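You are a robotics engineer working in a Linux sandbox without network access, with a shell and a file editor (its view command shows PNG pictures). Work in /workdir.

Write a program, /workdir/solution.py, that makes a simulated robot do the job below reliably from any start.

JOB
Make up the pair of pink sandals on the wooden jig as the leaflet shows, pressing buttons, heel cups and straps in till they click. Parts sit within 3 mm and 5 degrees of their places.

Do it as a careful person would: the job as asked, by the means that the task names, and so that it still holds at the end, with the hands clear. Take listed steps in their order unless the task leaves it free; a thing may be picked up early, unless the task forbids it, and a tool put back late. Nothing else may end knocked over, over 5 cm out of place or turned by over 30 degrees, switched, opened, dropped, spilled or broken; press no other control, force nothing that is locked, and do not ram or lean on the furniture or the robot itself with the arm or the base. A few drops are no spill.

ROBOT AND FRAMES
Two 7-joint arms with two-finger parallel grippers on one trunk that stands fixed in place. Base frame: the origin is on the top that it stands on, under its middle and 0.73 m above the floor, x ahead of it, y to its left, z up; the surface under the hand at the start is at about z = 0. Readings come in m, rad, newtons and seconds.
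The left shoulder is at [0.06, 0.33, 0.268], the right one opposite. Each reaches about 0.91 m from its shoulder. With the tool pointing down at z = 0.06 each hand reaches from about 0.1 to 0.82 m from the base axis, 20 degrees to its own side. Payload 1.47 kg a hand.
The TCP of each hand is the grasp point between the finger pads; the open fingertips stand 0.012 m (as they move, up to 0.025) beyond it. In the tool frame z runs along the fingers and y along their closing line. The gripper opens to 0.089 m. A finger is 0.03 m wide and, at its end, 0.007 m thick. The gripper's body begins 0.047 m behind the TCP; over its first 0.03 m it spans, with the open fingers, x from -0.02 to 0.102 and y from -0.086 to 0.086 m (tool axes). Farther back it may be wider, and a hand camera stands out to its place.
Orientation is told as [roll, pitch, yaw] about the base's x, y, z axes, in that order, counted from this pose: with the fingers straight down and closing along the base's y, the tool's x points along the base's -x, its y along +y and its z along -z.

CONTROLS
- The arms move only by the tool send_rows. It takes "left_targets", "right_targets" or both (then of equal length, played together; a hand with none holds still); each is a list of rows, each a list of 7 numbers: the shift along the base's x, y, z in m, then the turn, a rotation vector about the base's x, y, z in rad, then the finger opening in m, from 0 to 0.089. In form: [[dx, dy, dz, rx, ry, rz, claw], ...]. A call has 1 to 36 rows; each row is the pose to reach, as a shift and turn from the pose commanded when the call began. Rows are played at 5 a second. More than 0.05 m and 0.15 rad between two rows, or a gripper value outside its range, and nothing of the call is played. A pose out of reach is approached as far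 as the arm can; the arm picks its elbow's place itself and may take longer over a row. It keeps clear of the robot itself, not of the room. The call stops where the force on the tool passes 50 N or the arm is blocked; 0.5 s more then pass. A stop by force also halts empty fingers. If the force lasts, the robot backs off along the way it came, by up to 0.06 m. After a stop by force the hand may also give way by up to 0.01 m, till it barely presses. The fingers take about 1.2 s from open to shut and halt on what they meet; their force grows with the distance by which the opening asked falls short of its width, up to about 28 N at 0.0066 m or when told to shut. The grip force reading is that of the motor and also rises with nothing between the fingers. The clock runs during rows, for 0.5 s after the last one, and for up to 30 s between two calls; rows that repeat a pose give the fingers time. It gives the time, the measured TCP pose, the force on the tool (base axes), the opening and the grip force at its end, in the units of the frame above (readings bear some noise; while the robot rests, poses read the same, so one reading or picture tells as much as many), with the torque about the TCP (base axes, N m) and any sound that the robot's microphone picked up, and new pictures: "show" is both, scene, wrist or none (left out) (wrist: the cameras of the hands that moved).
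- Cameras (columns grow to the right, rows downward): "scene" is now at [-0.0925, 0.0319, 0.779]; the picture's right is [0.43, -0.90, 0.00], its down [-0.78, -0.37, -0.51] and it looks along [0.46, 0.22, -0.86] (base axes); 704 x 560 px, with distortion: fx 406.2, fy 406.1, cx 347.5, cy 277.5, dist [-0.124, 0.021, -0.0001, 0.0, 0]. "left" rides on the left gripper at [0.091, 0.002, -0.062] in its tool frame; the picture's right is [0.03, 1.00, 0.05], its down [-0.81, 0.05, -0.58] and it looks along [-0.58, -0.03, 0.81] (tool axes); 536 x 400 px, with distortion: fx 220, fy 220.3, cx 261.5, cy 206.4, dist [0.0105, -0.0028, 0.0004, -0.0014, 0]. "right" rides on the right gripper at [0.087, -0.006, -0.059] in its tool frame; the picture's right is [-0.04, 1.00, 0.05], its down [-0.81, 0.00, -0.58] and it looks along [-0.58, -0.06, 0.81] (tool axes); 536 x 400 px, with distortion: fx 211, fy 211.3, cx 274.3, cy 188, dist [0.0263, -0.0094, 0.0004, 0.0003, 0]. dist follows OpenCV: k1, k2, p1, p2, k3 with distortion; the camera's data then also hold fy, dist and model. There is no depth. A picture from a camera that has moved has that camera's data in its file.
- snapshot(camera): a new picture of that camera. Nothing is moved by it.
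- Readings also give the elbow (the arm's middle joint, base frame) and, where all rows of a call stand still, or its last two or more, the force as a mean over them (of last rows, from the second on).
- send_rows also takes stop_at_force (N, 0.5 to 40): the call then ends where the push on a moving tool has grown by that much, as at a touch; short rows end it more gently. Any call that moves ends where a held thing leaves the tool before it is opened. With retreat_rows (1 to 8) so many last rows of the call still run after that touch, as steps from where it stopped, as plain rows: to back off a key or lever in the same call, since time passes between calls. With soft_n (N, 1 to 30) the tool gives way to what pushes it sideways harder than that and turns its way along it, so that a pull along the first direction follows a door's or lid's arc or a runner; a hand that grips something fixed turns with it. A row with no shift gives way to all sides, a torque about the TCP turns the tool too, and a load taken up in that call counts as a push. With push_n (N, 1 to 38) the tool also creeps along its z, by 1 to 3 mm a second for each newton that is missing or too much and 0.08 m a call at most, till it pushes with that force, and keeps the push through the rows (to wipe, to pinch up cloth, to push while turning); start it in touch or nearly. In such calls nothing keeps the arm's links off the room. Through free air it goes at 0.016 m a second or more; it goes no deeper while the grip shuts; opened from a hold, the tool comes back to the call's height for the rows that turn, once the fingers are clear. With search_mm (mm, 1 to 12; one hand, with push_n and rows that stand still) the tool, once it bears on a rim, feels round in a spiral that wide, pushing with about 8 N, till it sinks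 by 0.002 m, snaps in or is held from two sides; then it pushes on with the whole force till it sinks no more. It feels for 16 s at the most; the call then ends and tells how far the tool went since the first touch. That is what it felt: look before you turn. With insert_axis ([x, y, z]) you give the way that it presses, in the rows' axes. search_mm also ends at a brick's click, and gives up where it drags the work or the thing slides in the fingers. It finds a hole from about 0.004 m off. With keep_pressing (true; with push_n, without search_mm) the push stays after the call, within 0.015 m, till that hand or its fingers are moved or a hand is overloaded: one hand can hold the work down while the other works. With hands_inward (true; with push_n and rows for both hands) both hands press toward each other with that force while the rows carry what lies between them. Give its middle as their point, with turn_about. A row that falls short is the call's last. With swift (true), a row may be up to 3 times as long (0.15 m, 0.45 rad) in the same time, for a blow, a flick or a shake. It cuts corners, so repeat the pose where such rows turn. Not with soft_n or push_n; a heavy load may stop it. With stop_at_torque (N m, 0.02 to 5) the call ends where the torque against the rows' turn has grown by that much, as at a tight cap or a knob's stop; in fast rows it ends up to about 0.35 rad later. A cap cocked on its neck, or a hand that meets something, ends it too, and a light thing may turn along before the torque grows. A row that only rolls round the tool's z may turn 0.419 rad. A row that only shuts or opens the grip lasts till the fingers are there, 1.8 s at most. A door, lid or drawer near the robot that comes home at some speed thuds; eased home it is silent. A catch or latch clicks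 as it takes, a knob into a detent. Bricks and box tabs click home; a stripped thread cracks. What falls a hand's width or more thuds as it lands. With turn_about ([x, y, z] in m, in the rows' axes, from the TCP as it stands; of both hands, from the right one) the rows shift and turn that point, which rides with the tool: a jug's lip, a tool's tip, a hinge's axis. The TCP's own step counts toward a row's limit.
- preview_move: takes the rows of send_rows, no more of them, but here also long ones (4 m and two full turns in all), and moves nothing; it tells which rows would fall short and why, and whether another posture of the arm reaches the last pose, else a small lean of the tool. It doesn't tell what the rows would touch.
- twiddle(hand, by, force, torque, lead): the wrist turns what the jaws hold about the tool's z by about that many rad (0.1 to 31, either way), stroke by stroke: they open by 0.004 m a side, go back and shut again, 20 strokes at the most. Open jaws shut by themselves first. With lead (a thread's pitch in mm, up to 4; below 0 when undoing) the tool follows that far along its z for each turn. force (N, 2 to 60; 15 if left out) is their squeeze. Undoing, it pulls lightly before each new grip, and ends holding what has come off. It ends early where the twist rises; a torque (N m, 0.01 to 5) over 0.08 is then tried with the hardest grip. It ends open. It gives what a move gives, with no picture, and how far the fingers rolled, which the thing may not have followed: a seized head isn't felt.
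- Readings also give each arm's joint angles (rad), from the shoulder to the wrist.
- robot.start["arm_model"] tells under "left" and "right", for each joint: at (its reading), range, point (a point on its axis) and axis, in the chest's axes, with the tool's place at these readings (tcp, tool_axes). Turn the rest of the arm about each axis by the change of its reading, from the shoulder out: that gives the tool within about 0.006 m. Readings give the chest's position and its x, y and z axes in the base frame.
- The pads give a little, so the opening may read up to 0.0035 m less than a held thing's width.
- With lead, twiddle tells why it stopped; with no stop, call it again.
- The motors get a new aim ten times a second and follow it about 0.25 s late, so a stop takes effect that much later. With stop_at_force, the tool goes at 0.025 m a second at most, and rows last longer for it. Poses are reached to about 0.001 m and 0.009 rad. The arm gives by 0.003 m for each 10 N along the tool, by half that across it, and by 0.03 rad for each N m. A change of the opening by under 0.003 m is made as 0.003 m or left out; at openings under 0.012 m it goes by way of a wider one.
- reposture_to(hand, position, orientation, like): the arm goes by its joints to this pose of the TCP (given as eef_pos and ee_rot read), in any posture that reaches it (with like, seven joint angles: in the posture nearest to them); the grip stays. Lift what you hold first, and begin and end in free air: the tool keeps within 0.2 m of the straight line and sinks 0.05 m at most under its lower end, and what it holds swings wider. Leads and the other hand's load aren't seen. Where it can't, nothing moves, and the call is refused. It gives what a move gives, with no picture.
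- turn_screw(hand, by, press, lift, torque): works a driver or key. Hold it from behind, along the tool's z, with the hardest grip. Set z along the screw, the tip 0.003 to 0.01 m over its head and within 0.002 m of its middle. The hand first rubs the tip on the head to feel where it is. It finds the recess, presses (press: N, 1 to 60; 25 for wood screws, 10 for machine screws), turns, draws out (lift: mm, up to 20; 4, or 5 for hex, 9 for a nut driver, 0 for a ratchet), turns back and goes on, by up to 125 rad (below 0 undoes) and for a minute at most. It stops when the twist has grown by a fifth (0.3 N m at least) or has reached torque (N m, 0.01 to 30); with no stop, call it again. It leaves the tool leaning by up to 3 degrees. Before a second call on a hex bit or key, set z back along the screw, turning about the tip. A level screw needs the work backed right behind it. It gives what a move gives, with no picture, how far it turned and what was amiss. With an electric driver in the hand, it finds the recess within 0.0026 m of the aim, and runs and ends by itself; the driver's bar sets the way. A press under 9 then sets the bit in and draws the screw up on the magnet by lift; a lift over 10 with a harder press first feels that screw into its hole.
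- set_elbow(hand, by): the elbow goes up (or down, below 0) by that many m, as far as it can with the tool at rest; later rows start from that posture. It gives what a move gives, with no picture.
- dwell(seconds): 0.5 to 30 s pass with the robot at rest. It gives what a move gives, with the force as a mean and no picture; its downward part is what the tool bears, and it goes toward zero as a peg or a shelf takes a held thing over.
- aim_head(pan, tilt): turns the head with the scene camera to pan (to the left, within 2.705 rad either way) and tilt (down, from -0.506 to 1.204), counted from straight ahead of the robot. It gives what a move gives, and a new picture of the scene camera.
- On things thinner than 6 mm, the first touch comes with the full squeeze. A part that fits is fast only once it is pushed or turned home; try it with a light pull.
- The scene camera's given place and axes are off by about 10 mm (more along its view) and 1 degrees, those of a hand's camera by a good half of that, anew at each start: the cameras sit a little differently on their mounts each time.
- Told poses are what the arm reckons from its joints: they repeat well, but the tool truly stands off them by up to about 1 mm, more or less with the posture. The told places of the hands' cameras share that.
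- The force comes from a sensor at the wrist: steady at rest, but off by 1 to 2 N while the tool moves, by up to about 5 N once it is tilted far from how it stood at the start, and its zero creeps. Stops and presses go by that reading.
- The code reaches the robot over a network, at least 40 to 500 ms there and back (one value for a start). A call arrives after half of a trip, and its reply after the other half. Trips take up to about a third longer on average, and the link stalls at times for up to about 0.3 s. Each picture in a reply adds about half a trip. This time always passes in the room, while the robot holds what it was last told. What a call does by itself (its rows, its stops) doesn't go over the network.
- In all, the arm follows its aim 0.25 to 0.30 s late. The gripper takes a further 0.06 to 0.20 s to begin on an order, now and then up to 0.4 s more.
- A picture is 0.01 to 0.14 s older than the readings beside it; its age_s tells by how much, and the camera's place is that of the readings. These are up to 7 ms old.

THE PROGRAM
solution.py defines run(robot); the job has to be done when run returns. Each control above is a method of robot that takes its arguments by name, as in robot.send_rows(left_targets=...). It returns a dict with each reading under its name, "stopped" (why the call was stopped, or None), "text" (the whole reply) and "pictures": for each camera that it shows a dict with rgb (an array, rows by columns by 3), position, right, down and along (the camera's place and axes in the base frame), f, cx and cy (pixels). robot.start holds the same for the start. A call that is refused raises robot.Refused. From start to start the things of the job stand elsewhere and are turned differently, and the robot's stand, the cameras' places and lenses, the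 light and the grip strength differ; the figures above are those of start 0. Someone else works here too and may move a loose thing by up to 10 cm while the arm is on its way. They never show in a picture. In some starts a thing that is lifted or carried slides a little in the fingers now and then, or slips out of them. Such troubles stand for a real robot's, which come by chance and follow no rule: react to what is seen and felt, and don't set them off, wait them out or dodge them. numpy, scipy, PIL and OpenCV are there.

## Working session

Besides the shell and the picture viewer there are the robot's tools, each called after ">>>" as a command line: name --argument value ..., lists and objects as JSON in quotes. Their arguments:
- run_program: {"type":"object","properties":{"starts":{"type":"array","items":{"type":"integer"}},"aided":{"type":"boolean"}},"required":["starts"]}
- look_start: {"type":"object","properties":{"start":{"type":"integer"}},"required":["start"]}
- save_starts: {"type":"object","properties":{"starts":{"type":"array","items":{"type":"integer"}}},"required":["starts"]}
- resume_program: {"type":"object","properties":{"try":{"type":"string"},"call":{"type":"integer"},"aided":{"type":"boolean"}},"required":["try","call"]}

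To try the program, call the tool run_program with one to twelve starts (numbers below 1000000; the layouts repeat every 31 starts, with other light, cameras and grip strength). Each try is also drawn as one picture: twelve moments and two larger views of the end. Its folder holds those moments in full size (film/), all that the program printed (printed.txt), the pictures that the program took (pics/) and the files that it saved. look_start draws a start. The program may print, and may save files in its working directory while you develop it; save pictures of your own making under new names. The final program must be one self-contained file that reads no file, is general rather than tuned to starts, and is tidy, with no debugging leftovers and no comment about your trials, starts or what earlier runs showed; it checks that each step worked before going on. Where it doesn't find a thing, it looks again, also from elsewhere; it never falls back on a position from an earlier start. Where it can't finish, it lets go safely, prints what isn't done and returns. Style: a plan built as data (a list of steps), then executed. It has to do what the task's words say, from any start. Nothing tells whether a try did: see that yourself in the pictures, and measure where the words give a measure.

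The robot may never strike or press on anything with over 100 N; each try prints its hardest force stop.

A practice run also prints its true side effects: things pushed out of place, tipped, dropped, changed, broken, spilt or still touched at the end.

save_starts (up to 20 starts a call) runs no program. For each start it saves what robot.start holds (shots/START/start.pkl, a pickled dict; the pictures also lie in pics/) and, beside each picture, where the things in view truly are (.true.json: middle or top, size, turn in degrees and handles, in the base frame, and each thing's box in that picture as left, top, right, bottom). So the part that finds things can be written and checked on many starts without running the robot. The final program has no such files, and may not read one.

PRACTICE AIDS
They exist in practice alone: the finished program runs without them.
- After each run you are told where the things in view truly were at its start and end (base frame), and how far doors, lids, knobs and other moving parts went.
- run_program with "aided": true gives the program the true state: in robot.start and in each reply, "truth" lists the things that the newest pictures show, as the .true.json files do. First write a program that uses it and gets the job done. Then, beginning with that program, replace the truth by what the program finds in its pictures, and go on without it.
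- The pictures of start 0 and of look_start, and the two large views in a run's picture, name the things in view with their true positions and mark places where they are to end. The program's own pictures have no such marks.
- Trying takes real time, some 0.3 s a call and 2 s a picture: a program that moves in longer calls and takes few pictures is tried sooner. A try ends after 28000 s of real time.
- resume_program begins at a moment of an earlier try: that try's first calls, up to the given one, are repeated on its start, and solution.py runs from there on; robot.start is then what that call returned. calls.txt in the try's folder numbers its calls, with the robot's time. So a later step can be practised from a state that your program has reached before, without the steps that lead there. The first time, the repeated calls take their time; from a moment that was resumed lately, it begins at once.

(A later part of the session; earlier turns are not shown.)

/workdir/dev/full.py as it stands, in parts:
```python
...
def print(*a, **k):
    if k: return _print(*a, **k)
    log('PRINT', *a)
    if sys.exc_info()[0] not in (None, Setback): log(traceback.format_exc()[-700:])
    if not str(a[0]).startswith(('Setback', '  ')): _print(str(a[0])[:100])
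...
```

View /workdir/v/a.png

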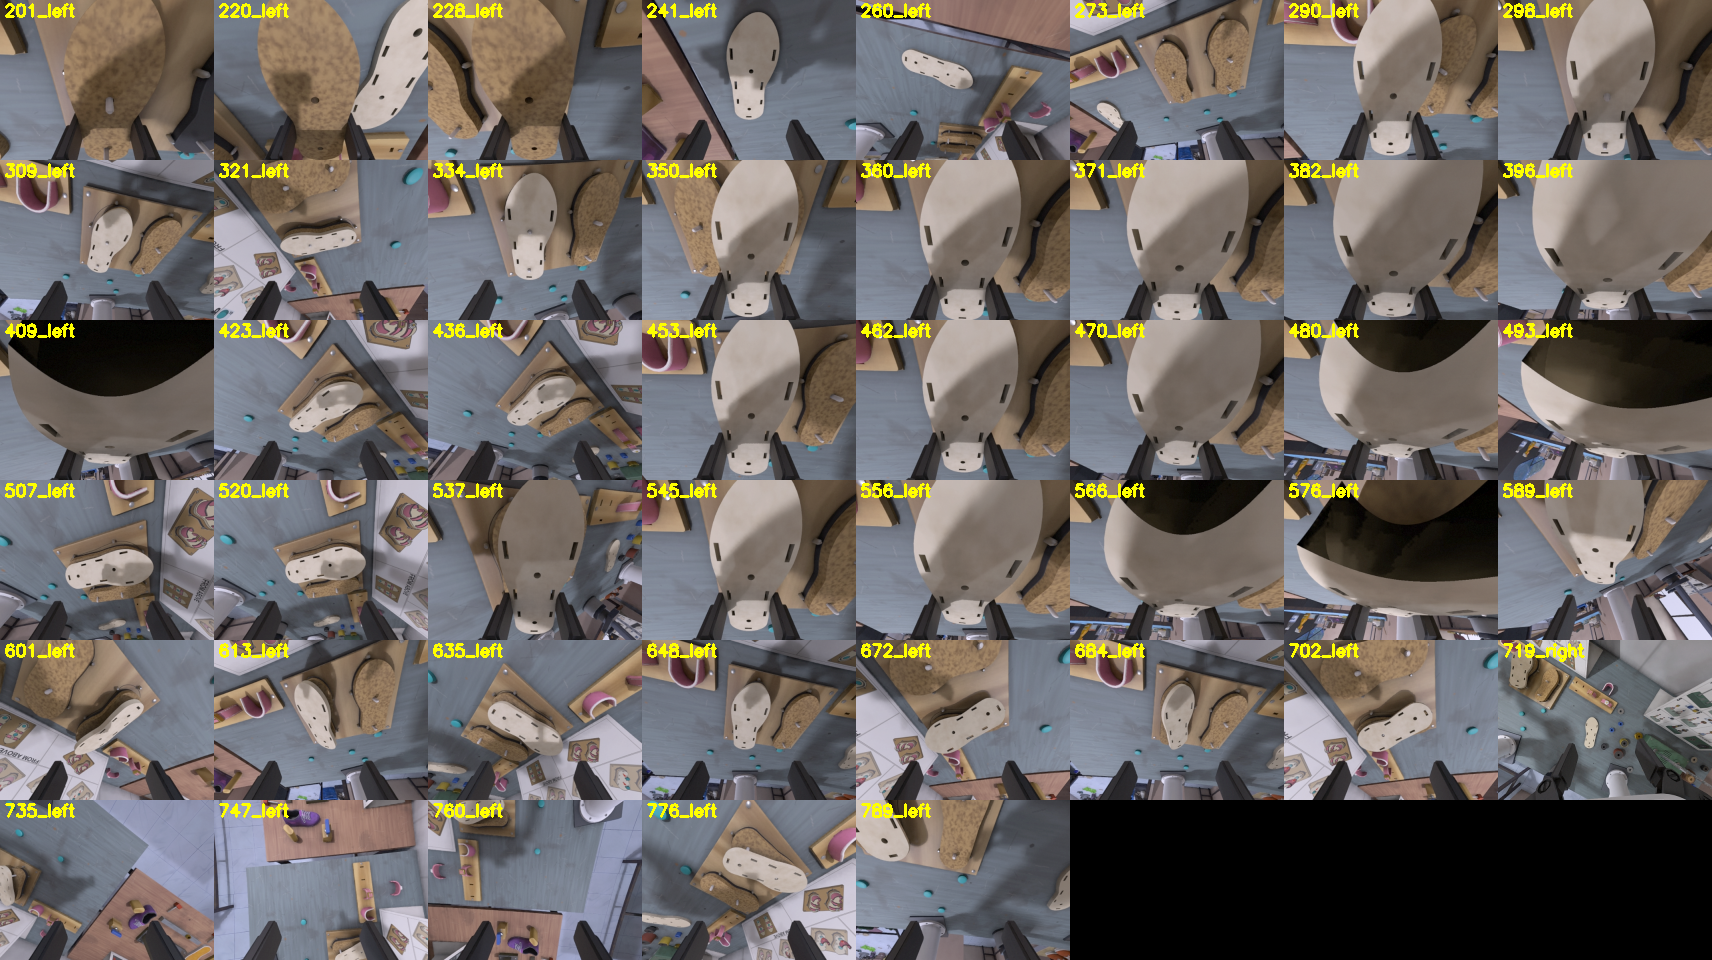

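```bash
cd /workdir; python pm.py 087_start244 5 0.68 290 360; sed -n 228,340p src/70_work.py
```

```text
20


class Maker(Scout):
    """Fits the parts."""

    def __init__(self, robot):
        super().__init__(robot)
        self.mishaps, self.strays, self.offers, self.silences = [], set(), Counter(), Counter()
        self.pops = 0

    def astray(self, part, news):
        """A setback after which the part has to be looked for."""
        self.strays.add(part)
        return Setback(f"the {part.kind} {news}")

    def base(self, seat):
        return next(part for part in self.bench.parts + [self.bench.jig]
                    if part.kind == seat.base and part.side in (0, seat.sandal))

    def pose_of(self, seat):
        return self.base(seat).pose @ frame(np.multiply(seat.place, (1, seat.sandal, 1)) * MM * self.bench.scale)

    def misfit(self, part, seat):
        """How far a part's farthest point is off the seat; sideways, where the jig leaves play, it counts half."""
        points = part.shape.solid * part.scale
        return min(norm((apply(pose, points) - apply(self.pose_of(seat), points)) * (.5, .5, 1), axis=1).max()
                   for pose in twins(part, part.pose, 15))

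    def choose(self, seat):
        """A loose part for the seat: one that lies on the jig, or else the one farthest toward its side."""
        for last in (False, True):
            loose = [part for part in self.bench.parts
                     if part.kind == seat.kind and part.side in (0, seat.sandal) and not part.seat]
            if loose:
                return max(loose, key=lambda part: (self.bench.on_jig(part), part.middle[1] * seat.sandal))
            if not last:
                self.survey()
        raise Setback(f"no loose {seat.kind} is to be seen")

    def place(self, seat):
        """Brings a part onto its seat."""
        part = self.choose(seat)
        for _ in range(5):
            if self.misfit(part, seat) < 3 * MM:
                part.seat = seat
                return
            planner = Planner(self.bench, self.arms, part, self.mishaps)
            transfer = planner.transfer(self.pose_of(seat))
            failures = sum(norm(tool[:3, 3] - part.middle) < 0.08 for _, tool in self.mishaps)
            if (not transfer or failures % 4 == 3) and (stroke := planner.stroke()):
                self.slide(part, stroke)
                raise self.astray(part, "had to be pushed into the open")
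            if not transfer:
                raise self.astray(part, "leaves no room for a grip")
            note("transfer", part.kind, transfer.arm.name, transfer.final, transfer.cost, part.middle, transfer.target[:3, 3], transfer.width,
                 np.arccos(-(transfer.pose @ transfer.grip)[2, 2]) / DEG, np.arccos(-(transfer.target @ transfer.grip)[2, 2] * .9999999) / DEG)
            self.mishaps.append((transfer.arm, transfer.pose @ transfer.grip))
            self.pick(part, transfer)
            self.mishaps.pop()
            if transfer.final:
                self.insert(seat, inv(self.pose_of(seat)) @ transfer.target)
                return
            self.set_down(transfer.target)
        raise Setback(f"the {part.kind} didn't come to lie as needed")

    def verify(self, arm, part, least, slack=1):
        """Checks in a new picture that the part is about where it is thought to be, and measures it."""
        if not self.bench.confirm([arm.look()], part, least, slack):
            raise self.astray(part, "wasn't where it was expected")

    def hover(self, arm, tool, width, part):
        """Checks the part from over a pose, with the fingers as far out of the picture as there is room for."""
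        relief, goal = Relief(self.bench), raised(tool, HOVER)
        for claw in np.linspace(width + 0.03 if width > 0.021 else WIDE_OPEN, width + 2 * PLAY, 5).clip(0, WIDE_OPEN):
            hand = apply(goal, np.vstack(hand_points(claw)))
            if relief.sunk(hand, NEAR) < 0 and arm.intrusion(hand) < -0.025:
                break
        self.go(arm, goal, claw)
        self.verify(arm, part, LIKELY)

    def slide(self, part, stroke):
        """Pushes the part gently over the bench with the closed fingers."""
        arm, first, last, _ = stroke
        self.mishaps.append((arm, first))
        self.hover(arm, first, 0, part)
        arm.move(claw=0)
        arm.move(first, last, pace=0.005, stop_at_force=5)
        note("! stroke", first[:3, 3], last[:3, 3], arm.pose[:3, 3], first[2, 2], arm.force)
        part.pose = nudged(part.pose, gap(arm.pose, first) * (.5, .5, 0, 0, 0, 0))
        arm.move(nudged(arm.pose, 0.1 * gap(first, arm.pose)), raised(arm.pose, HOVER), pace=0.01)

    def pick(self, part, transfer):
        arm, part.pose = transfer.arm, transfer.pose
        self.hover(arm, part.pose @ transfer.grip, transfer.width, part)
        arm.move(claw=transfer.width + 2 * PLAY)
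        if not arm.can_follow(tool := part.pose @ transfer.grip):
            raise Setback(f"the {arm.name} arm can't get down to the {part.kind}")
        arm.move(raised(tool, HOVER), withdrawn(tool, 0.02), pace=0.02)
        arm.move(tool, pace=0.005, stop_at_force=6)
        note("down", gap(arm.pose, tool) * 1000, arm.force)
        if norm(gap(arm.pose, tool)[:3]) > 3 * MM:
            raise self.astray(part, "or something beside it stopped the fingers")
        arm.move(claw=transfer.width - SQUEEZES.get(part.kind, 8 * MM))
        arm.move()
        note("grip", transfer.width * 1000, arm.opening * 1000, arm.force)
        self.hold = Hold(arm, part, transfer.width)
        if not self.hold.kept:
            raise Setback(f"the fingers didn't close on the {part.kind}")
        self.carry(raised(arm.pose, 0.012), pace=0.006)
        self.carry(raised(tool, 0.035))
        self.hold.measure(arm.look())

    def carry(self, *legs, pace=0.015):
```

View /workdir/v/a.png

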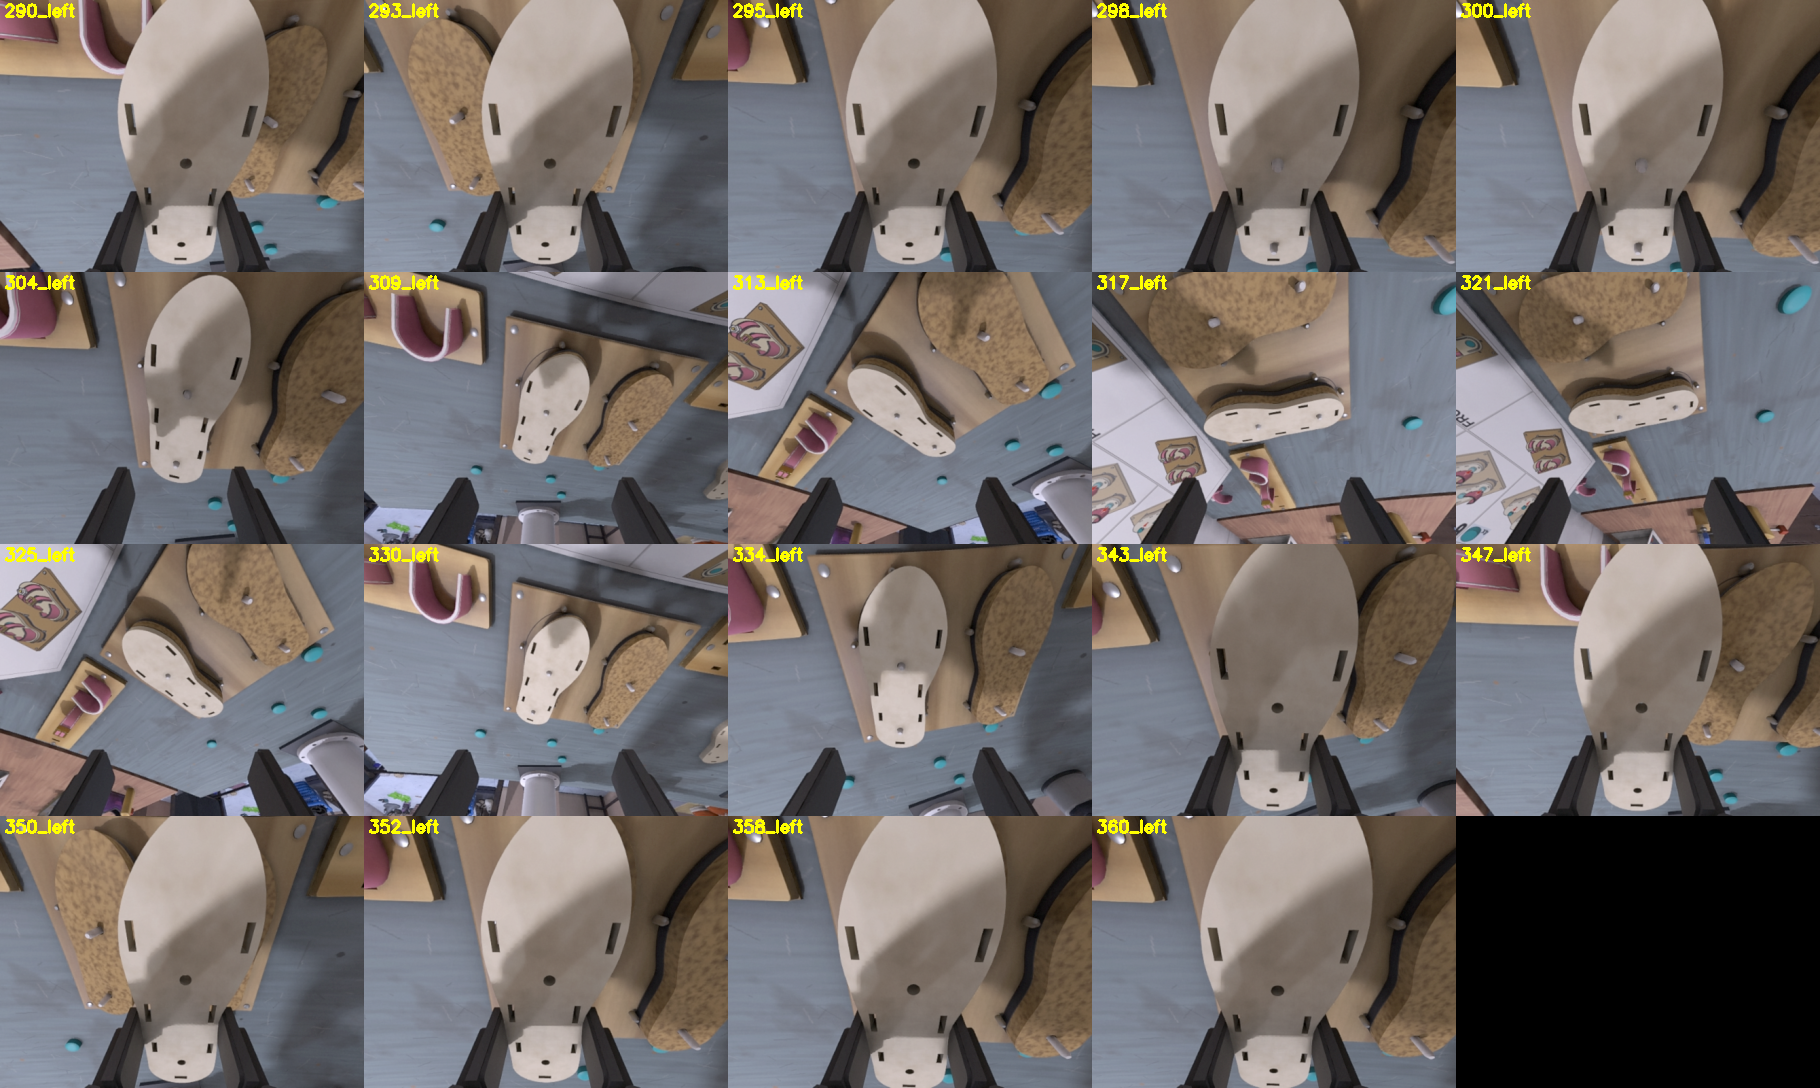

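```bash
cd /workdir; cat dev/stack2.py dev/s231.py dev/full.py; cat build.py
```

```text
DISPLACE = {("midsole", LEFT): (LEFT, 5, 7, 10), ("footbed", RIGHT): (RIGHT, -4, 9, -8), ("button", LEFT): (LEFT, 10, -6, 15), ("button", RIGHT): (RIGHT, 0, 5, 3), ("heel cup", RIGHT): (RIGHT, -10, 0, 0),
            ("flower strap", RIGHT): (LEFT, 8, 10, -10)}
_place, _count, _init0 = Maker.place, Counter(), Maker.__init__
def place(self, seat):
    key = (seat.kind, seat.sandal); _count[key] += 1
    if _count[key] == 1 and key in DISPLACE:
        sandal, dx, dy, yaw = DISPLACE[key]
        outsole = next(p for p in self.bench.parts if p.kind == 'outsole' and p.side == sandal)
        nest = self.pose_of(outsole.seat)
        pass
        log('##### displace', DISPLACE[key]); old = [(p, p.pose) for p in self.bench.parts]; self.shift(self.fitted(sandal), nest @ frame((dx * MM, dy * MM, 0), rot(Z * yaw * DEG)))
        for p, pose in old: p.pose = pose
        if key[0] == 'heel cup': self.arms[0].pops += 1
        pass
    _place(self, seat)
Maker.place = place
ATTEMPTS = 5
def _init(s, robot):
    start = dict(pickle.loads(__import__('base64').b64decode(MODEL)))
    pics = {h: robot.snapshot(camera=h)['pictures'][h] for h in ('left', 'right')}
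    robot.start = {**start, **robot.start, 'pictures': pics, 'arm_model': robot.start.get('arm_model', start['arm_model'])}
    _init0(s, robot)
    s.busy = min(s.arms, key=lambda a: a.pose[2, 3]); s.busy.move(raised(s.busy.pose, 0.1), pace=.012); s.busy.move(at_height(s.busy.pose, .3)); s.busy = None
    s.survey(); b = s.bench
    log([(p.kind, p.side, round(p.score, 2), b.on_jig(p)) for p in b.parts if p.kind in SOLES])
    b.parts[:] = [p for p in b.parts if p.kind not in ('outsole', 'midsole')]
    for step in PLAN[:4]:
        class F: pose = s.pose_of(step.seat); scale = b.scale; score = 1; count = 100
        p = Part(step.seat.kind, step.seat.sandal, F); p.seat = step.seat; b.parts.append(p)
    bed = [p for p in b.parts if p.kind == 'footbed' and p.side == LEFT]
    class F: pose = s.pose_of(PLAN[4].seat); scale = b.scale; score = 1; count = 100
    s.seek(bed[0] if bed else Part('footbed', LEFT, F))
    log([(p.kind, p.side, round(p.score, 2), b.on_jig(p)) for p in b.parts if p.kind in SOLES])
    try: s.straighten(PLAN[4].seat)
    except Setback as e: log('SETBACK', e)
_init0 = Maker.__init__; Maker.__init__ = _init
PLAN = PLAN[:10]; ATTEMPTS = 5
def find_jig(views, *a):
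    fit = max((Fit(views, SHAPES['jig', 0], frame((.3657, .0484, -.0063), rot(Z * 8 * DEG)), s, (.003, .003, .001, .001, .001, .03, .01)) for s in (.94, .96, .98, 1, 1.02)), key=lambda f: f.score)
    log('jig', fit.score, fit.scale, fit.pose[:3, 3] * 1000); return Part('jig', 0, fit)
import sys
def note(*a, part=None, pose=None, dump=None):
    if dump is not None:
        views, shape, screens, nest, scale, others = dump
        vs = [{k: v for k, v in w.__dict__.items() if k not in ('arm', 'hand')} for w in views]
        pickle.dump((vs, shape.makings, screens, nest, scale, [(p.kind, p.side, p.pose, bool(p.seat)) for p in others], Rec.truth), open(f'dump{Rec.n}.pkl', 'wb')); return
    a = [round(float(x), 3) if isinstance(x, (float, np.floating)) else x for x in a]
    if part is not None and Rec.truth:
        m = apply(pose, part.shape.middle * part.scale); K = [k for k in Rec.truth if part.kind in k['name']]
        if K: k = min(K, key=lambda k: norm(k['centre'] - m)); a += ['vs truth', (m - k['centre']) * 1000, k['tilt']]
    log(*a)
_print, _run = print, run
def print(*a, **k):
    if k: return _print(*a, **k)
    log('PRINT', *a)
    if sys.exc_info()[0] not in (None, Setback): log(traceback.format_exc()[-700:])
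    if not str(a[0]).startswith(('Setback', '  ')): _print(str(a[0])[:100])
def run(robot):
    t = time.time()
    try: _run(Rec(robot))
    except Exception: log(traceback.format_exc()); raise
    finally: log('real', time.time() - t, 'cpu', time.process_time())
import glob,sys
# build.py [-n MAXPREFIX] [dev files...]
a=sys.argv[1:]; top='99'
if a[:1]==['-n']: top=a[1]; a=a[2:]
s=''.join(open(f).read() for f in sorted(glob.glob('src/*.py')) if f[4:6]<=top).rstrip('\n')+'\n'
if not a:
    import ast
    drop={k for n in ast.walk(ast.parse(s)) if isinstance(n,ast.Expr) and isinstance(n.value,ast.Call) and getattr(n.value.func,'id','')=='note' for k in range(n.lineno,n.end_lineno+1)}
    s=''.join(l for k,l in enumerate(s.splitlines(True),1) if k not in drop)
for f in a: s+='\n\n'+open(f).read()
open('solution.py','w').write(s); compile(s,'solution.py','exec'); print(s.count('\n'),'lines')
import dis,builtins,types
def walk(c):
    yield c
    for k in c.co_consts:
        if isinstance(k,types.CodeType): yield from walk(k)
code=compile(s,'solution.py','exec'); g={'__name__':'x'}; exec(code,g)
miss={i.argval for c in walk(code) for i in dis.get_instructions(c) if i.opname=='LOAD_GLOBAL' and i.argval not in g and not hasattr(builtins,i.argval)}
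print('UNDEFINED',miss) if miss else print('names ok', 'run' in g)
```

```bash
cd /workdir && sed -n 1,218p src/70_work.py
```

```text
# ---------------------------------------------------------------- getting about and looking

# Places of a hand from which the whole bench is seen: bearing from the arm's stand (degrees), distance
# from it (m), the hand's turn against that bearing and its lean (degrees).
LOOKOUTS = {"right": [(50, .38, 320, 15), (15, .32, 250, 30), (20, .34, 170, 25), (30, .38, 100, 30), (25, .3, 35, 15)],
            "left": [(45, .4, 325, 10), (15, .42, 320, 20), (-20, .42, 290, 5), (20, .42, 220, 30),
                     (45, .36, 160, 25), (35, .4, 100, 20), (30, .36, 40, 15)]}
CRUISING_HEIGHT = 0.32
SQUEEZES = {"outsole": 11 * MM, "footbed": 6 * MM}  # these soles are soft: a harder grip would narrow their holes
# First guesses of how far a part has slid between the fingers, in mm along the tool's x and z.
SLIDES = (0, 0), (6, 0), (-6, 0), (12, 0), (-12, 0), (0, 5), (0, -5), (0, -10)


def cheapest_path(costs, first, last):
    """The cheapest chain of neighbouring cells from one cell of an array to another."""
    cells = np.argwhere(np.ones_like(costs))
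    a, b = KDTree(cells).query_pairs(1.8, output_type="ndarray").T
    steps = norm(cells[a] - cells[b], axis=1) * (costs.flat[a] + costs.flat[b])
    first, *path = (np.ravel_multi_index(cell, costs.shape) for cell in (first, last))
    before = sparse.csgraph.dijkstra(sparse.csr_matrix((steps, (a, b)), (costs.size,) * 2), False, first, True)[1]
    while path[-1] != first:
        path.append(before[path[-1]])
    return tuple(cells[path[::-1]].T)


class Hold:
    """A part in the fingers; grip is the tool's pose in the part's frame."""

    def __init__(self, arm, part, width):
        self.arm, self.part, self.width = arm, part, width
        self.origin, self.losses, self.soft = part.pose, arm.losses, part.kind in SQUEEZES and width > 0.01
        self.grip = self.anchor = inv(part.pose) @ arm.pose

    @property
    def kept(self):
        """Whether the fingers, as far as they can feel, still hold the part."""
        filled = self.soft or max(self.width - 5 * MM, 1.2 * MM) < self.arm.opening < self.width + 3 * MM
        return filled and self.arm.squeeze > 0.6 and self.arm.losses == self.losses

    def measure(self, view):
        """Finds in the hand's picture how the part sits in the fingers, where it may have slid."""
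        def fit(grip, x, z, slack):
            guess = view.tool @ frame((x * MM, 0, z * MM)) @ inv(grip)
            return Fit([view], part.shape, guess, scale, (*slack, 0.02 * (part.kind != "button"), 0),
                       screens=[apply(view.tool, view.hand.points)[view.hand.faces]], axes=view.tool[:3, :3])

        part = self.part
        if not self.kept:
            raise Setback(f"the {part.kind} has left the fingers")
        free, view.free = view.free, view.filled  # the part shows in front of the fingers, too
        scale = part.scale * (1 - self.soft * (1 - self.arm.opening / self.width) * self.anchor[:3, 1] ** 2)
        steady = fit(self.anchor, 0, 0, (.0007, .001, .0004, .01, .015))
        slid = max((fit(self.grip, *slide, (.003, .001, .002, .02, .08)) for slide in SLIDES), key=lambda f: f.score)
        skins = np.array([apply(pose, part.shape.skin * scale) for pose in (steady.pose, slid.pose)])
        pixels, way = (np.median(norm(after - before, axis=1)) for before, after in (view.project(skins), skins / MM))
        note("held", part.kind, steady.score, slid.score, gap(inv(view.tool) @ steady.pose, inv(self.anchor)) * 1000)
        across = pixels > 1.5 + 0.4 * way  # one picture can't tell a slide along its line of sight
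        if across and slid.score > max(steady.score + 0.12, FAINT):
            note("! slid", part.kind, steady.score, slid.score, gap(inv(view.tool) @ slid.pose, inv(self.anchor)) * 1000)
            self.anchor, steady = inv(slid.pose) @ view.tool, slid
        self.grip, part.pose = inv(steady.pose) @ view.tool, steady.pose
        view.free = free * ~cover(view, [part])

    def overhang(self, relief, pose):
        """How far over this pose the part has to stay for the hand to keep off what lies under it."""
        fingers, body = (apply(pose @ self.grip, points) for points in hand_points(self.width))
        return max(relief.sunk(fingers, SNUG), relief.sunk(body, SNUG) + 4 * MM)


class Scout:
    """Takes the hands safely about the bench, and finds things on it."""

    def __init__(self, robot):
        self.robot, self.arms = robot, [Arm(robot, name) for name in ("left", "right")]
        self.bench = self.hold = self.busy = None
        self.surveys = 0

    def route(self, arm, curve):
        """Legs along a curve of poses, drawn in and lifted as the things on the bench demand; or None."""
        if self.bench is None:
            curve[:, 2, 3] = curve[:, 2, 3].clip(CRUISING_HEIGHT - 0.01)
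            return [curve]
        part, points = None, np.vstack(hand_points(max(arm.opening - 2 * PLAY, 0)))
        if self.hold:
            part = self.hold.part
            points = np.vstack([points, apply(inv(self.hold.grip), part.shape.skin[::5] * part.scale)])
        pulls, lifts = np.arange(-6, 16) * 0.016, np.arange(20) * 0.016
        poses = np.tile(curve[:, None, None], (1, len(pulls), len(lifts), 1, 1))
        inward = unit((arm.shoulder - poses[..., :3, 3] + 0.1 * poses[..., :3, 2]) * (1, 1, 0))
        poses[..., :3, 3] += inward * pulls[:, None, None] + Z * lifts[:, None]
        swept = points @ poses[:, :, 0, :3, :3].swapaxes(2, 3) + poses[:, :, :1, :3, 3]
        relief = Relief(self.bench, part)
        snug, near, wide = (relief.sunk(swept, margin)[..., None] - lifts for margin in MARGINS)
        first, last = (0, 6, 0), (len(curve) - 1, 6, 0)
        struck = snug > np.clip(max(snug[first], snug[last]), 0, 0.03) + 2 * MM
        costs = np.interp(wide, (-0.035, -0.012, 0.02), (1, 4, 12)) + np.interp(near, (-0.008, 0, 0.1), (0, 100, 900))
        costs += np.interp(arm.intrusion(swept), (-0.05, -0.008, 0.01), (0, 3, 200))[..., None]
        costs += (4 * arm.strain(poses)).clip(0, 300) + 5000 * struck
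        if self.hold:
            costs += 15 * self.bench.hazards[*np.moveaxis(self.bench.grid.cells(poses[..., :3, 3]), -1, 0)]
        path = cheapest_path(costs, first, last)
        if struck[path][np.argmin(struck[path]):].any():
            return None
        return np.split(poses[path], np.flatnonzero(wide[path][:-1] > -0.015) + 1)

    def follow(self, arm, goal, joints):
        """Takes a route to the goal that the arm can follow; tells whether there was one."""
        for _ in range(8 * (joints is not None)):
            arm.raise_elbow()
            routes = (self.route(arm, curve) for curve in arm.curves(goal, joints))
            routes = (legs for legs in routes if legs and arm.keeps_posture(legs, joints))
            if not (legs := next((legs for legs in routes if arm.can_follow(*legs)), None)):
                break
            note("route", np.vstack(legs)[:, 2, 3].max(), self.hold and self.hold.part.kind, arm.sag(arm.joints))
            if arm.cruise(legs, 0.03 if self.hold else 0.045):
                return flipped(joints) or not flipped(arm.joints)
        return False

    def travel(self, arm, goal):
        """Brings a hand to the goal; where that takes another posture, the arm changes it high over the bench."""
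        joints = arm.posture(goal)
        if joints is None:
            raise Setback(f"a pose is beyond the {arm.name} arm's reach")
        if not self.follow(arm, goal, joints):
            here, there = (arm.aloft(pose, CRUISING_HEIGHT + 0.02) for pose in (arm.pose, goal))
            ups = [here] + [at_height(arm.pose, CRUISING_HEIGHT + extra) for extra in (0.02, -0.04, -0.1)]
            posture = arm.solve(there, joints)
            if posture is None or not any(self.follow(arm, up, arm.solve(up, arm.joints)) for up in ups):
                raise Setback(f"the {arm.name} arm finds no way up")
            arm.swing(there, posture)
            if not self.follow(arm, goal, joints):
                raise Setback(f"the {arm.name} arm finds no way down")

    def park(self, arm):
        """Takes a hand up and aside, but no farther from the jig than the other hand needs."""
        side = np.sign(arm.shoulder[1])
        aside = 0.75 - side * (arm.shoulder - self.bench.jig.middle)[1] if self.bench else 0
        roll = (bearing(-arm.pose[:3, 0]) - bearing(arm.pose[:3, 3] - arm.shoulder)) / DEG % 360
        heading = side * np.interp(aside, (0, 0.26), (0, 45))
        self.travel(arm, arm.lookout(heading, 0.36, np.clip(roll, 50, 310), 0, CRUISING_HEIGHT))

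    def go(self, arm, goal, claw=None):
        """Brings a hand to the goal, with the other out of the way; fingers close before the way and open after it."""
        if self.busy is not arm:
            self.park(self.arms[arm is self.arms[0]])
            self.busy = arm
        if claw is not None and claw < arm.claw:
            arm.move(claw=claw)
        self.travel(arm, goal)
        if claw is not None and claw > arm.claw:
            arm.move(claw=claw)

    def look_at(self, place, distance, count):
        """Pictures of a place from different sides."""
        relief, hand, options, views = Relief(self.bench), np.vstack(hand_points(WIDE_OPEN)), [], []
        for arm, yaw, lean in itertools.product(self.arms, np.arange(0, 360, 30) * DEG, np.array([35, 15, -10]) * DEG):
            tool = arm.facing(place, distance, yaw, lean)
            eye = apply(tool, arm.mount[:3, 3])
            clear = relief.sunk(apply(tool, hand), WIDE) < -0.02 and arm.intrusion(apply(tool, hand)) < -0.04
            if clear and arm.strain(tool) < 0.55 and relief.sunk(np.linspace(eye, place, 30)[:20], NEAR) < 0:
                options.append((arm, tool, unit(eye - place)))
        while options and len(views) < count:
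            efforts = [arm.strain(tool) + 0.3 * norm(gap(tool, arm.pose)) + 0.7 * (arm is not self.busy) + tool[2, 2]
                       for arm, tool, _ in options]
            arm, tool, side = options.pop(np.argmin(efforts))
            try:
                self.go(arm, tool)
            except Setback:
                continue
            arm.move(claw=WIDE_OPEN)
            views.append(arm.look())
            options = [option for option in options if option[2] @ side < np.cos(30 * DEG)]
        return views

    def survey(self):
        """Looks over the whole bench, calibrates the cameras and takes stock."""
        views, aside = [], (0, 12, -12)[self.surveys % 3]
        self.surveys += 1
        for arm in self.arms[::-1]:
            for heading, *rest in LOOKOUTS[arm.name]:
                self.go(arm, arm.lookout(heading + aside, *rest, CRUISING_HEIGHT))
                arm.move(claw=WIDE_OPEN)
                views.append(arm.look())
        self.take_in(views)
        places = [part.middle for part in self.bench.parts if part.kind in UPPERS or part.score < 0.65]
        places = np.array(places + [self.bench.jig.middle])
        while len(places):
            near = norm(places - places[places[:, 1].argmax()], axis=1) < 0.16
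            views += self.look_at(places[near].mean(0), 0.23, 2)
            places = places[~near]
        self.take_in(views)

    def take_in(self, views):
        spots = calibrate(self.arms, views)
        fitted = [part for part in self.bench.parts if part.seat] if self.bench else []
        bench = Bench(self.bench.jig if fitted else find_jig(views, *WORK_AREA, spots), fitted)
        bench.take_stock(views, *(np.clip(bench.jig.middle[:2] + reach, *WORK_AREA) for reach in (-0.7, 0.7)))
        bench.chart(views, self.arms)
        self.bench = bench
        note("stock", bench.table, bench.scale * 175, bench.missing, [(p.kind, round(p.score, 2)) for p in bench.parts if p.score < .6])

    def seek(self, part):
        """Looks for a part that isn't where it was thought to be, first around that place."""
        if part in self.bench.parts:
            self.bench.parts.remove(part)
        place, views = np.r_[part.middle[:2], self.bench.table + 0.015], []
        for distance, reach in ((0.22, 0.2), (0.34, 0.4)):
            views += self.look_at(place, distance, 3)
            if len(views) > 1:
                self.bench.take_stock(views, place[:2] - reach, place[:2] + reach)
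            if (part.kind, part.side) not in self.bench.missing:
                return


# ---------------------------------------------------------------- the work

Seat = namedtuple("Seat", "kind sandal base place")  # the place is in mm, in the frame of the base
```

```bash
cd /workdir && cat src/50_bench.py
```

```text
# ---------------------------------------------------------------- the bench

KIT = Counter({("button", 0): 4, **{(kind, 0): 2 for kind in UPPERS},
               **{key: 1 for key in itertools.product(SOLES, SIDES)}})
WORK_AREA = (-0.1, -0.65), (0.98, 1.078)
WALL_GAP, CLUTTER_HEIGHT = 0.045, 0.06
MARGINS = SNUG, NEAR, WIDE = 0, 0.0075, 0.02


class Bench:
    """The jig, the racks, the parts that have been found, and a chart of everything else.

    For each cell, the chart has the height of what stands there (heights) or may stand there (doubts),
    whether a part can be put down there (usable), and how likely a dropped one would be lost (hazards).
    """

    def __init__(self, jig, parts):
        self.jig, self.parts, self.racks = jig, parts, []
        self.scale, self.table = jig.scale, jig.pose[2, 3]
        self.grid = Grid((-0.7, -1.1), (0.5, 1.1), 0.0025, self.jig.pose)
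        self.places = self.grid.places(np.stack(np.indices(self.grid.size), -1))
        self.heights = np.zeros(self.grid.size, np.float32)
        self.doubts = self.usable = self.hazards = self.heights

    @property
    def missing(self):
        return KIT - Counter((part.kind, part.side) for part in self.parts)

    def lacks(self, kinds):
        return any(kind in kinds for kind, _ in self.missing)

    def admit(self, found, least):
        """Adds those of the found parts that are missing, the surest first."""
        for part in sorted(found, key=lambda part: -part.score):
            twice = any(other.kind == part.kind and norm(other.middle - part.middle) < 0.012 for other in self.parts)
            if part.score > least and (part.kind, part.side) in self.missing and not twice:
                self.parts.append(part)

    def take_stock(self, views, low, high):
        """Adds those missing parts that the views show between two corners."""
        found = []
        for level in LEVELS:
            if self.lacks(SOLES):
                found += find_soles(views, low, high, self.jig, self.parts, *level)
                self.admit(found, SURE)
        for material, kinds in COLOURED.items():
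            search = find_small_parts(views, material, low, high, self.jig, self.parts)
            while self.lacks(kinds) and (part := next(search, None)):
                found.append(part)
                if part.skin[:, 2].min() < self.table + 0.016:  # one that seems to float may be a trick of the views
                    self.admit([part], SURE)
        self.admit(found, LIKELY)

    def clutter(self, views, known):
        """The cells that don't look like the bare top, although none of the known things is in the way."""
        votes, weights = 0, 1e-6
        for view in views:
            colours, weight = view.flatten(np.dstack([view.rgb, cover(view, known)]), self.grid, 0.006)
            red, green, blue = np.log(colours[..., :3] + 10).transpose(2, 0, 1)
            weight = cv2.erode(weight ** 3 * (colours[..., 3] == 0), None)
            smooth = cv2.morphologyEx(green, cv2.MORPH_GRADIENT, np.ones((3, 3))) < 0.15
            votes, weights = votes + weight * smooth * (np.hypot(red - green, blue - green) < 0.22), weights + weight
        strange = ndimage.binary_closing((votes / weights < 0.3) & (weights > 0.01), iterations=2)
        return ndimage.binary_opening(strange, iterations=4)

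    def chart(self, views, arms):
        """Charts the racks, other loose things, and the leaflets that lean in a row against the wall."""
        self.racks, leaflet = find_racks(views, self.jig), find_leaflet(views, self.jig)
        clutter = self.clutter(views, self.parts + self.racks + [self.jig, leaflet])
        for part in self.parts + self.racks:
            clutter &= ~self.grid.hull(part.skin)
        depth, width, top = np.multiply(LEAFLET_SIZE, MM * leaflet.scale)
        x, y, _ = apply(inv(leaflet.pose), self.places).transpose(2, 0, 1)
        own = (x / depth).clip(0, 1) * top * (abs(y) < width / 2 + self.grid.step)
        x, y, _ = apply(inv(self.jig.pose), self.places).transpose(2, 0, 1)
        x -= (inv(self.jig.pose) @ leaflet.pose)[0, 3]
        middles = np.array([part.middle for part in self.parts + [self.jig]])
        spread = abs(apply(inv(self.jig.pose), middles)[:, 1]).max() + 0.1
        others = (x / depth).clip(0, 1) * top * (abs(y) > spread)
        self.heights = np.maximum.reduce([own, others, (x > depth + WALL_GAP) | (abs(y) > abs(y).max() - 0.01)])
        self.doubts = CLUTTER_HEIGHT * clutter * (own == 0)
        self.hazards = ndimage.gaussian_filter(1.0 * ((x > 0) | clutter | (abs(y) > spread)), 0.075 / self.grid.step)
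        self.usable = self.grid.hull(np.vstack([middles] + [arm.shoulder for arm in arms])) & (abs(y) < spread - 0.1)

    def on(self, seat):
        return next((part for part in self.parts if part.seat == seat), None)

    def on_jig(self, part):
        return (abs(apply(inv(self.jig.pose), part.middle)[:2]) < np.multiply(JIG_SIZE, MM * self.scale / 2)).all()

    def confirm(self, views, part, least, slack=1):
        """Whether the views show the part about where it is thought to be; if so, its pose is put right."""
        screens = [other.triangles for other in self.parts if other is not part
                   and norm(other.middle - part.middle) < other.shape.radius + part.shape.radius + 0.05]
        lean = 0.001 if part.kind in (*SOLES, "jig") else 0.01
        slack = (.003, .003, .0004 * slack, lean * slack, lean * slack, .04 * (part.kind != "button"), 0)
        fits = [Fit(views, part.shape, part.pose, part.scale, slack, spans, screens) for spans in (SPANS, SPANS[2:])]
        fit = max(fits, key=lambda fit: fit.score)
        note("confirm", part.kind, fit.score, fit.count, gap(fit.pose, part.pose) * 1000, part=part, pose=fit.pose)
        if fit.score < least or fit.count < 12:
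            return False
        if part.kind == "button":
            seen = Part(part.kind, 0, fit)
            if button_by_hole(views, seen, screens) is not seen:
                return False
        part.pose = fit.pose
        return True


class Relief:
    """How high the bench is everywhere, with all parts on it but one, and that grown by some margins."""

    def __init__(self, bench, without=None):
        self.bench, heights = bench, np.zeros(bench.grid.size, np.float32)
        triangles = np.vstack([part.triangles for part in [bench.jig, *bench.racks, *bench.parts]
                               if part is not without])
        triangles = triangles[np.argsort(triangles[..., 2].max(1))]
        for corners, top in zip(bench.grid.cells(triangles)[..., ::-1].copy(), triangles[..., 2].max(1)):
            cv2.fillConvexPoly(heights, corners, top - bench.table)
        heights = np.maximum(heights, bench.heights).astype(np.float32)
        self.levels = {}
        for margin, doubt in zip(MARGINS, (0, 0.4, 1)):
            disc = cv2.getStructuringElement(cv2.MORPH_ELLIPSE, (2 * round(margin / bench.grid.step) + 1,) * 2)
            self.levels[margin] = cv2.dilate(np.maximum(heights, doubt * bench.doubts, dtype=np.float32), disc)

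    def sunk(self, points, margin):
        """For each set of points, how deep the deepest lies in the relief."""
        cells = self.bench.grid.cells(points)
        return (self.levels[margin][cells[..., 0], cells[..., 1]] - points[..., 2]).max(-1) + self.bench.table

    def free_spots(self, radius, arms, count):
        """Places spread over the bare top, each with at least this much room around it."""
        taken = (self.levels[NEAR] > MM) | (arms[0].intrusion(self.bench.places[:, :, None]) > -0.04)
        room = ndimage.distance_transform_edt(~taken) * self.bench.grid.step * self.bench.usable
        merit = np.where(room > radius, room.clip(0, radius + 0.04), -np.inf)
        merit -= 0.1 * norm(self.bench.places - self.bench.jig.middle, axis=2)
        spots = []
        while len(spots) < count and np.isfinite(merit.max()):
            spots.append(self.bench.places.reshape(-1, 3)[merit.argmax()])
            merit[norm(self.bench.places - spots[-1], axis=2) < 0.08] = -np.inf
        return spots
```

```bash
cd /workdir && python - <<'E'
import glob,os,cv2,numpy as np
def mos(run,ns,cols,sc,out):
    fs=sorted((int(os.path.basename(f).split('_')[0]),f) for f in glob.glob(f'runs/{run}/pics/*.png'));ims=[]
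    for n,f in fs:
        if any(a<=n<=b for a,b in ns):
            im=cv2.resize(cv2.imread(f),(int(536*sc),int(400*sc)),interpolation=cv2.INTER_AREA);im=(255*(im/255)**.75).astype('u1');cv2.putText(im,os.path.basename(f)[:-4],(4,16),0,.55,(0,255,255),2);ims.append(im)
    ims+=[ims[0]*0]*(-len(ims)%cols);cv2.imwrite(out,np.vstack([np.hstack(ims[i:i+cols]) for i in range(0,len(ims),cols)]));print(len(ims))
mos('087_start244',[(415,454),(503,544)],5,.7,'v/a.png')
mos('087_start244',[(790,1060)],9,.38,'v/b.png')
E
```

```text
20
63
```

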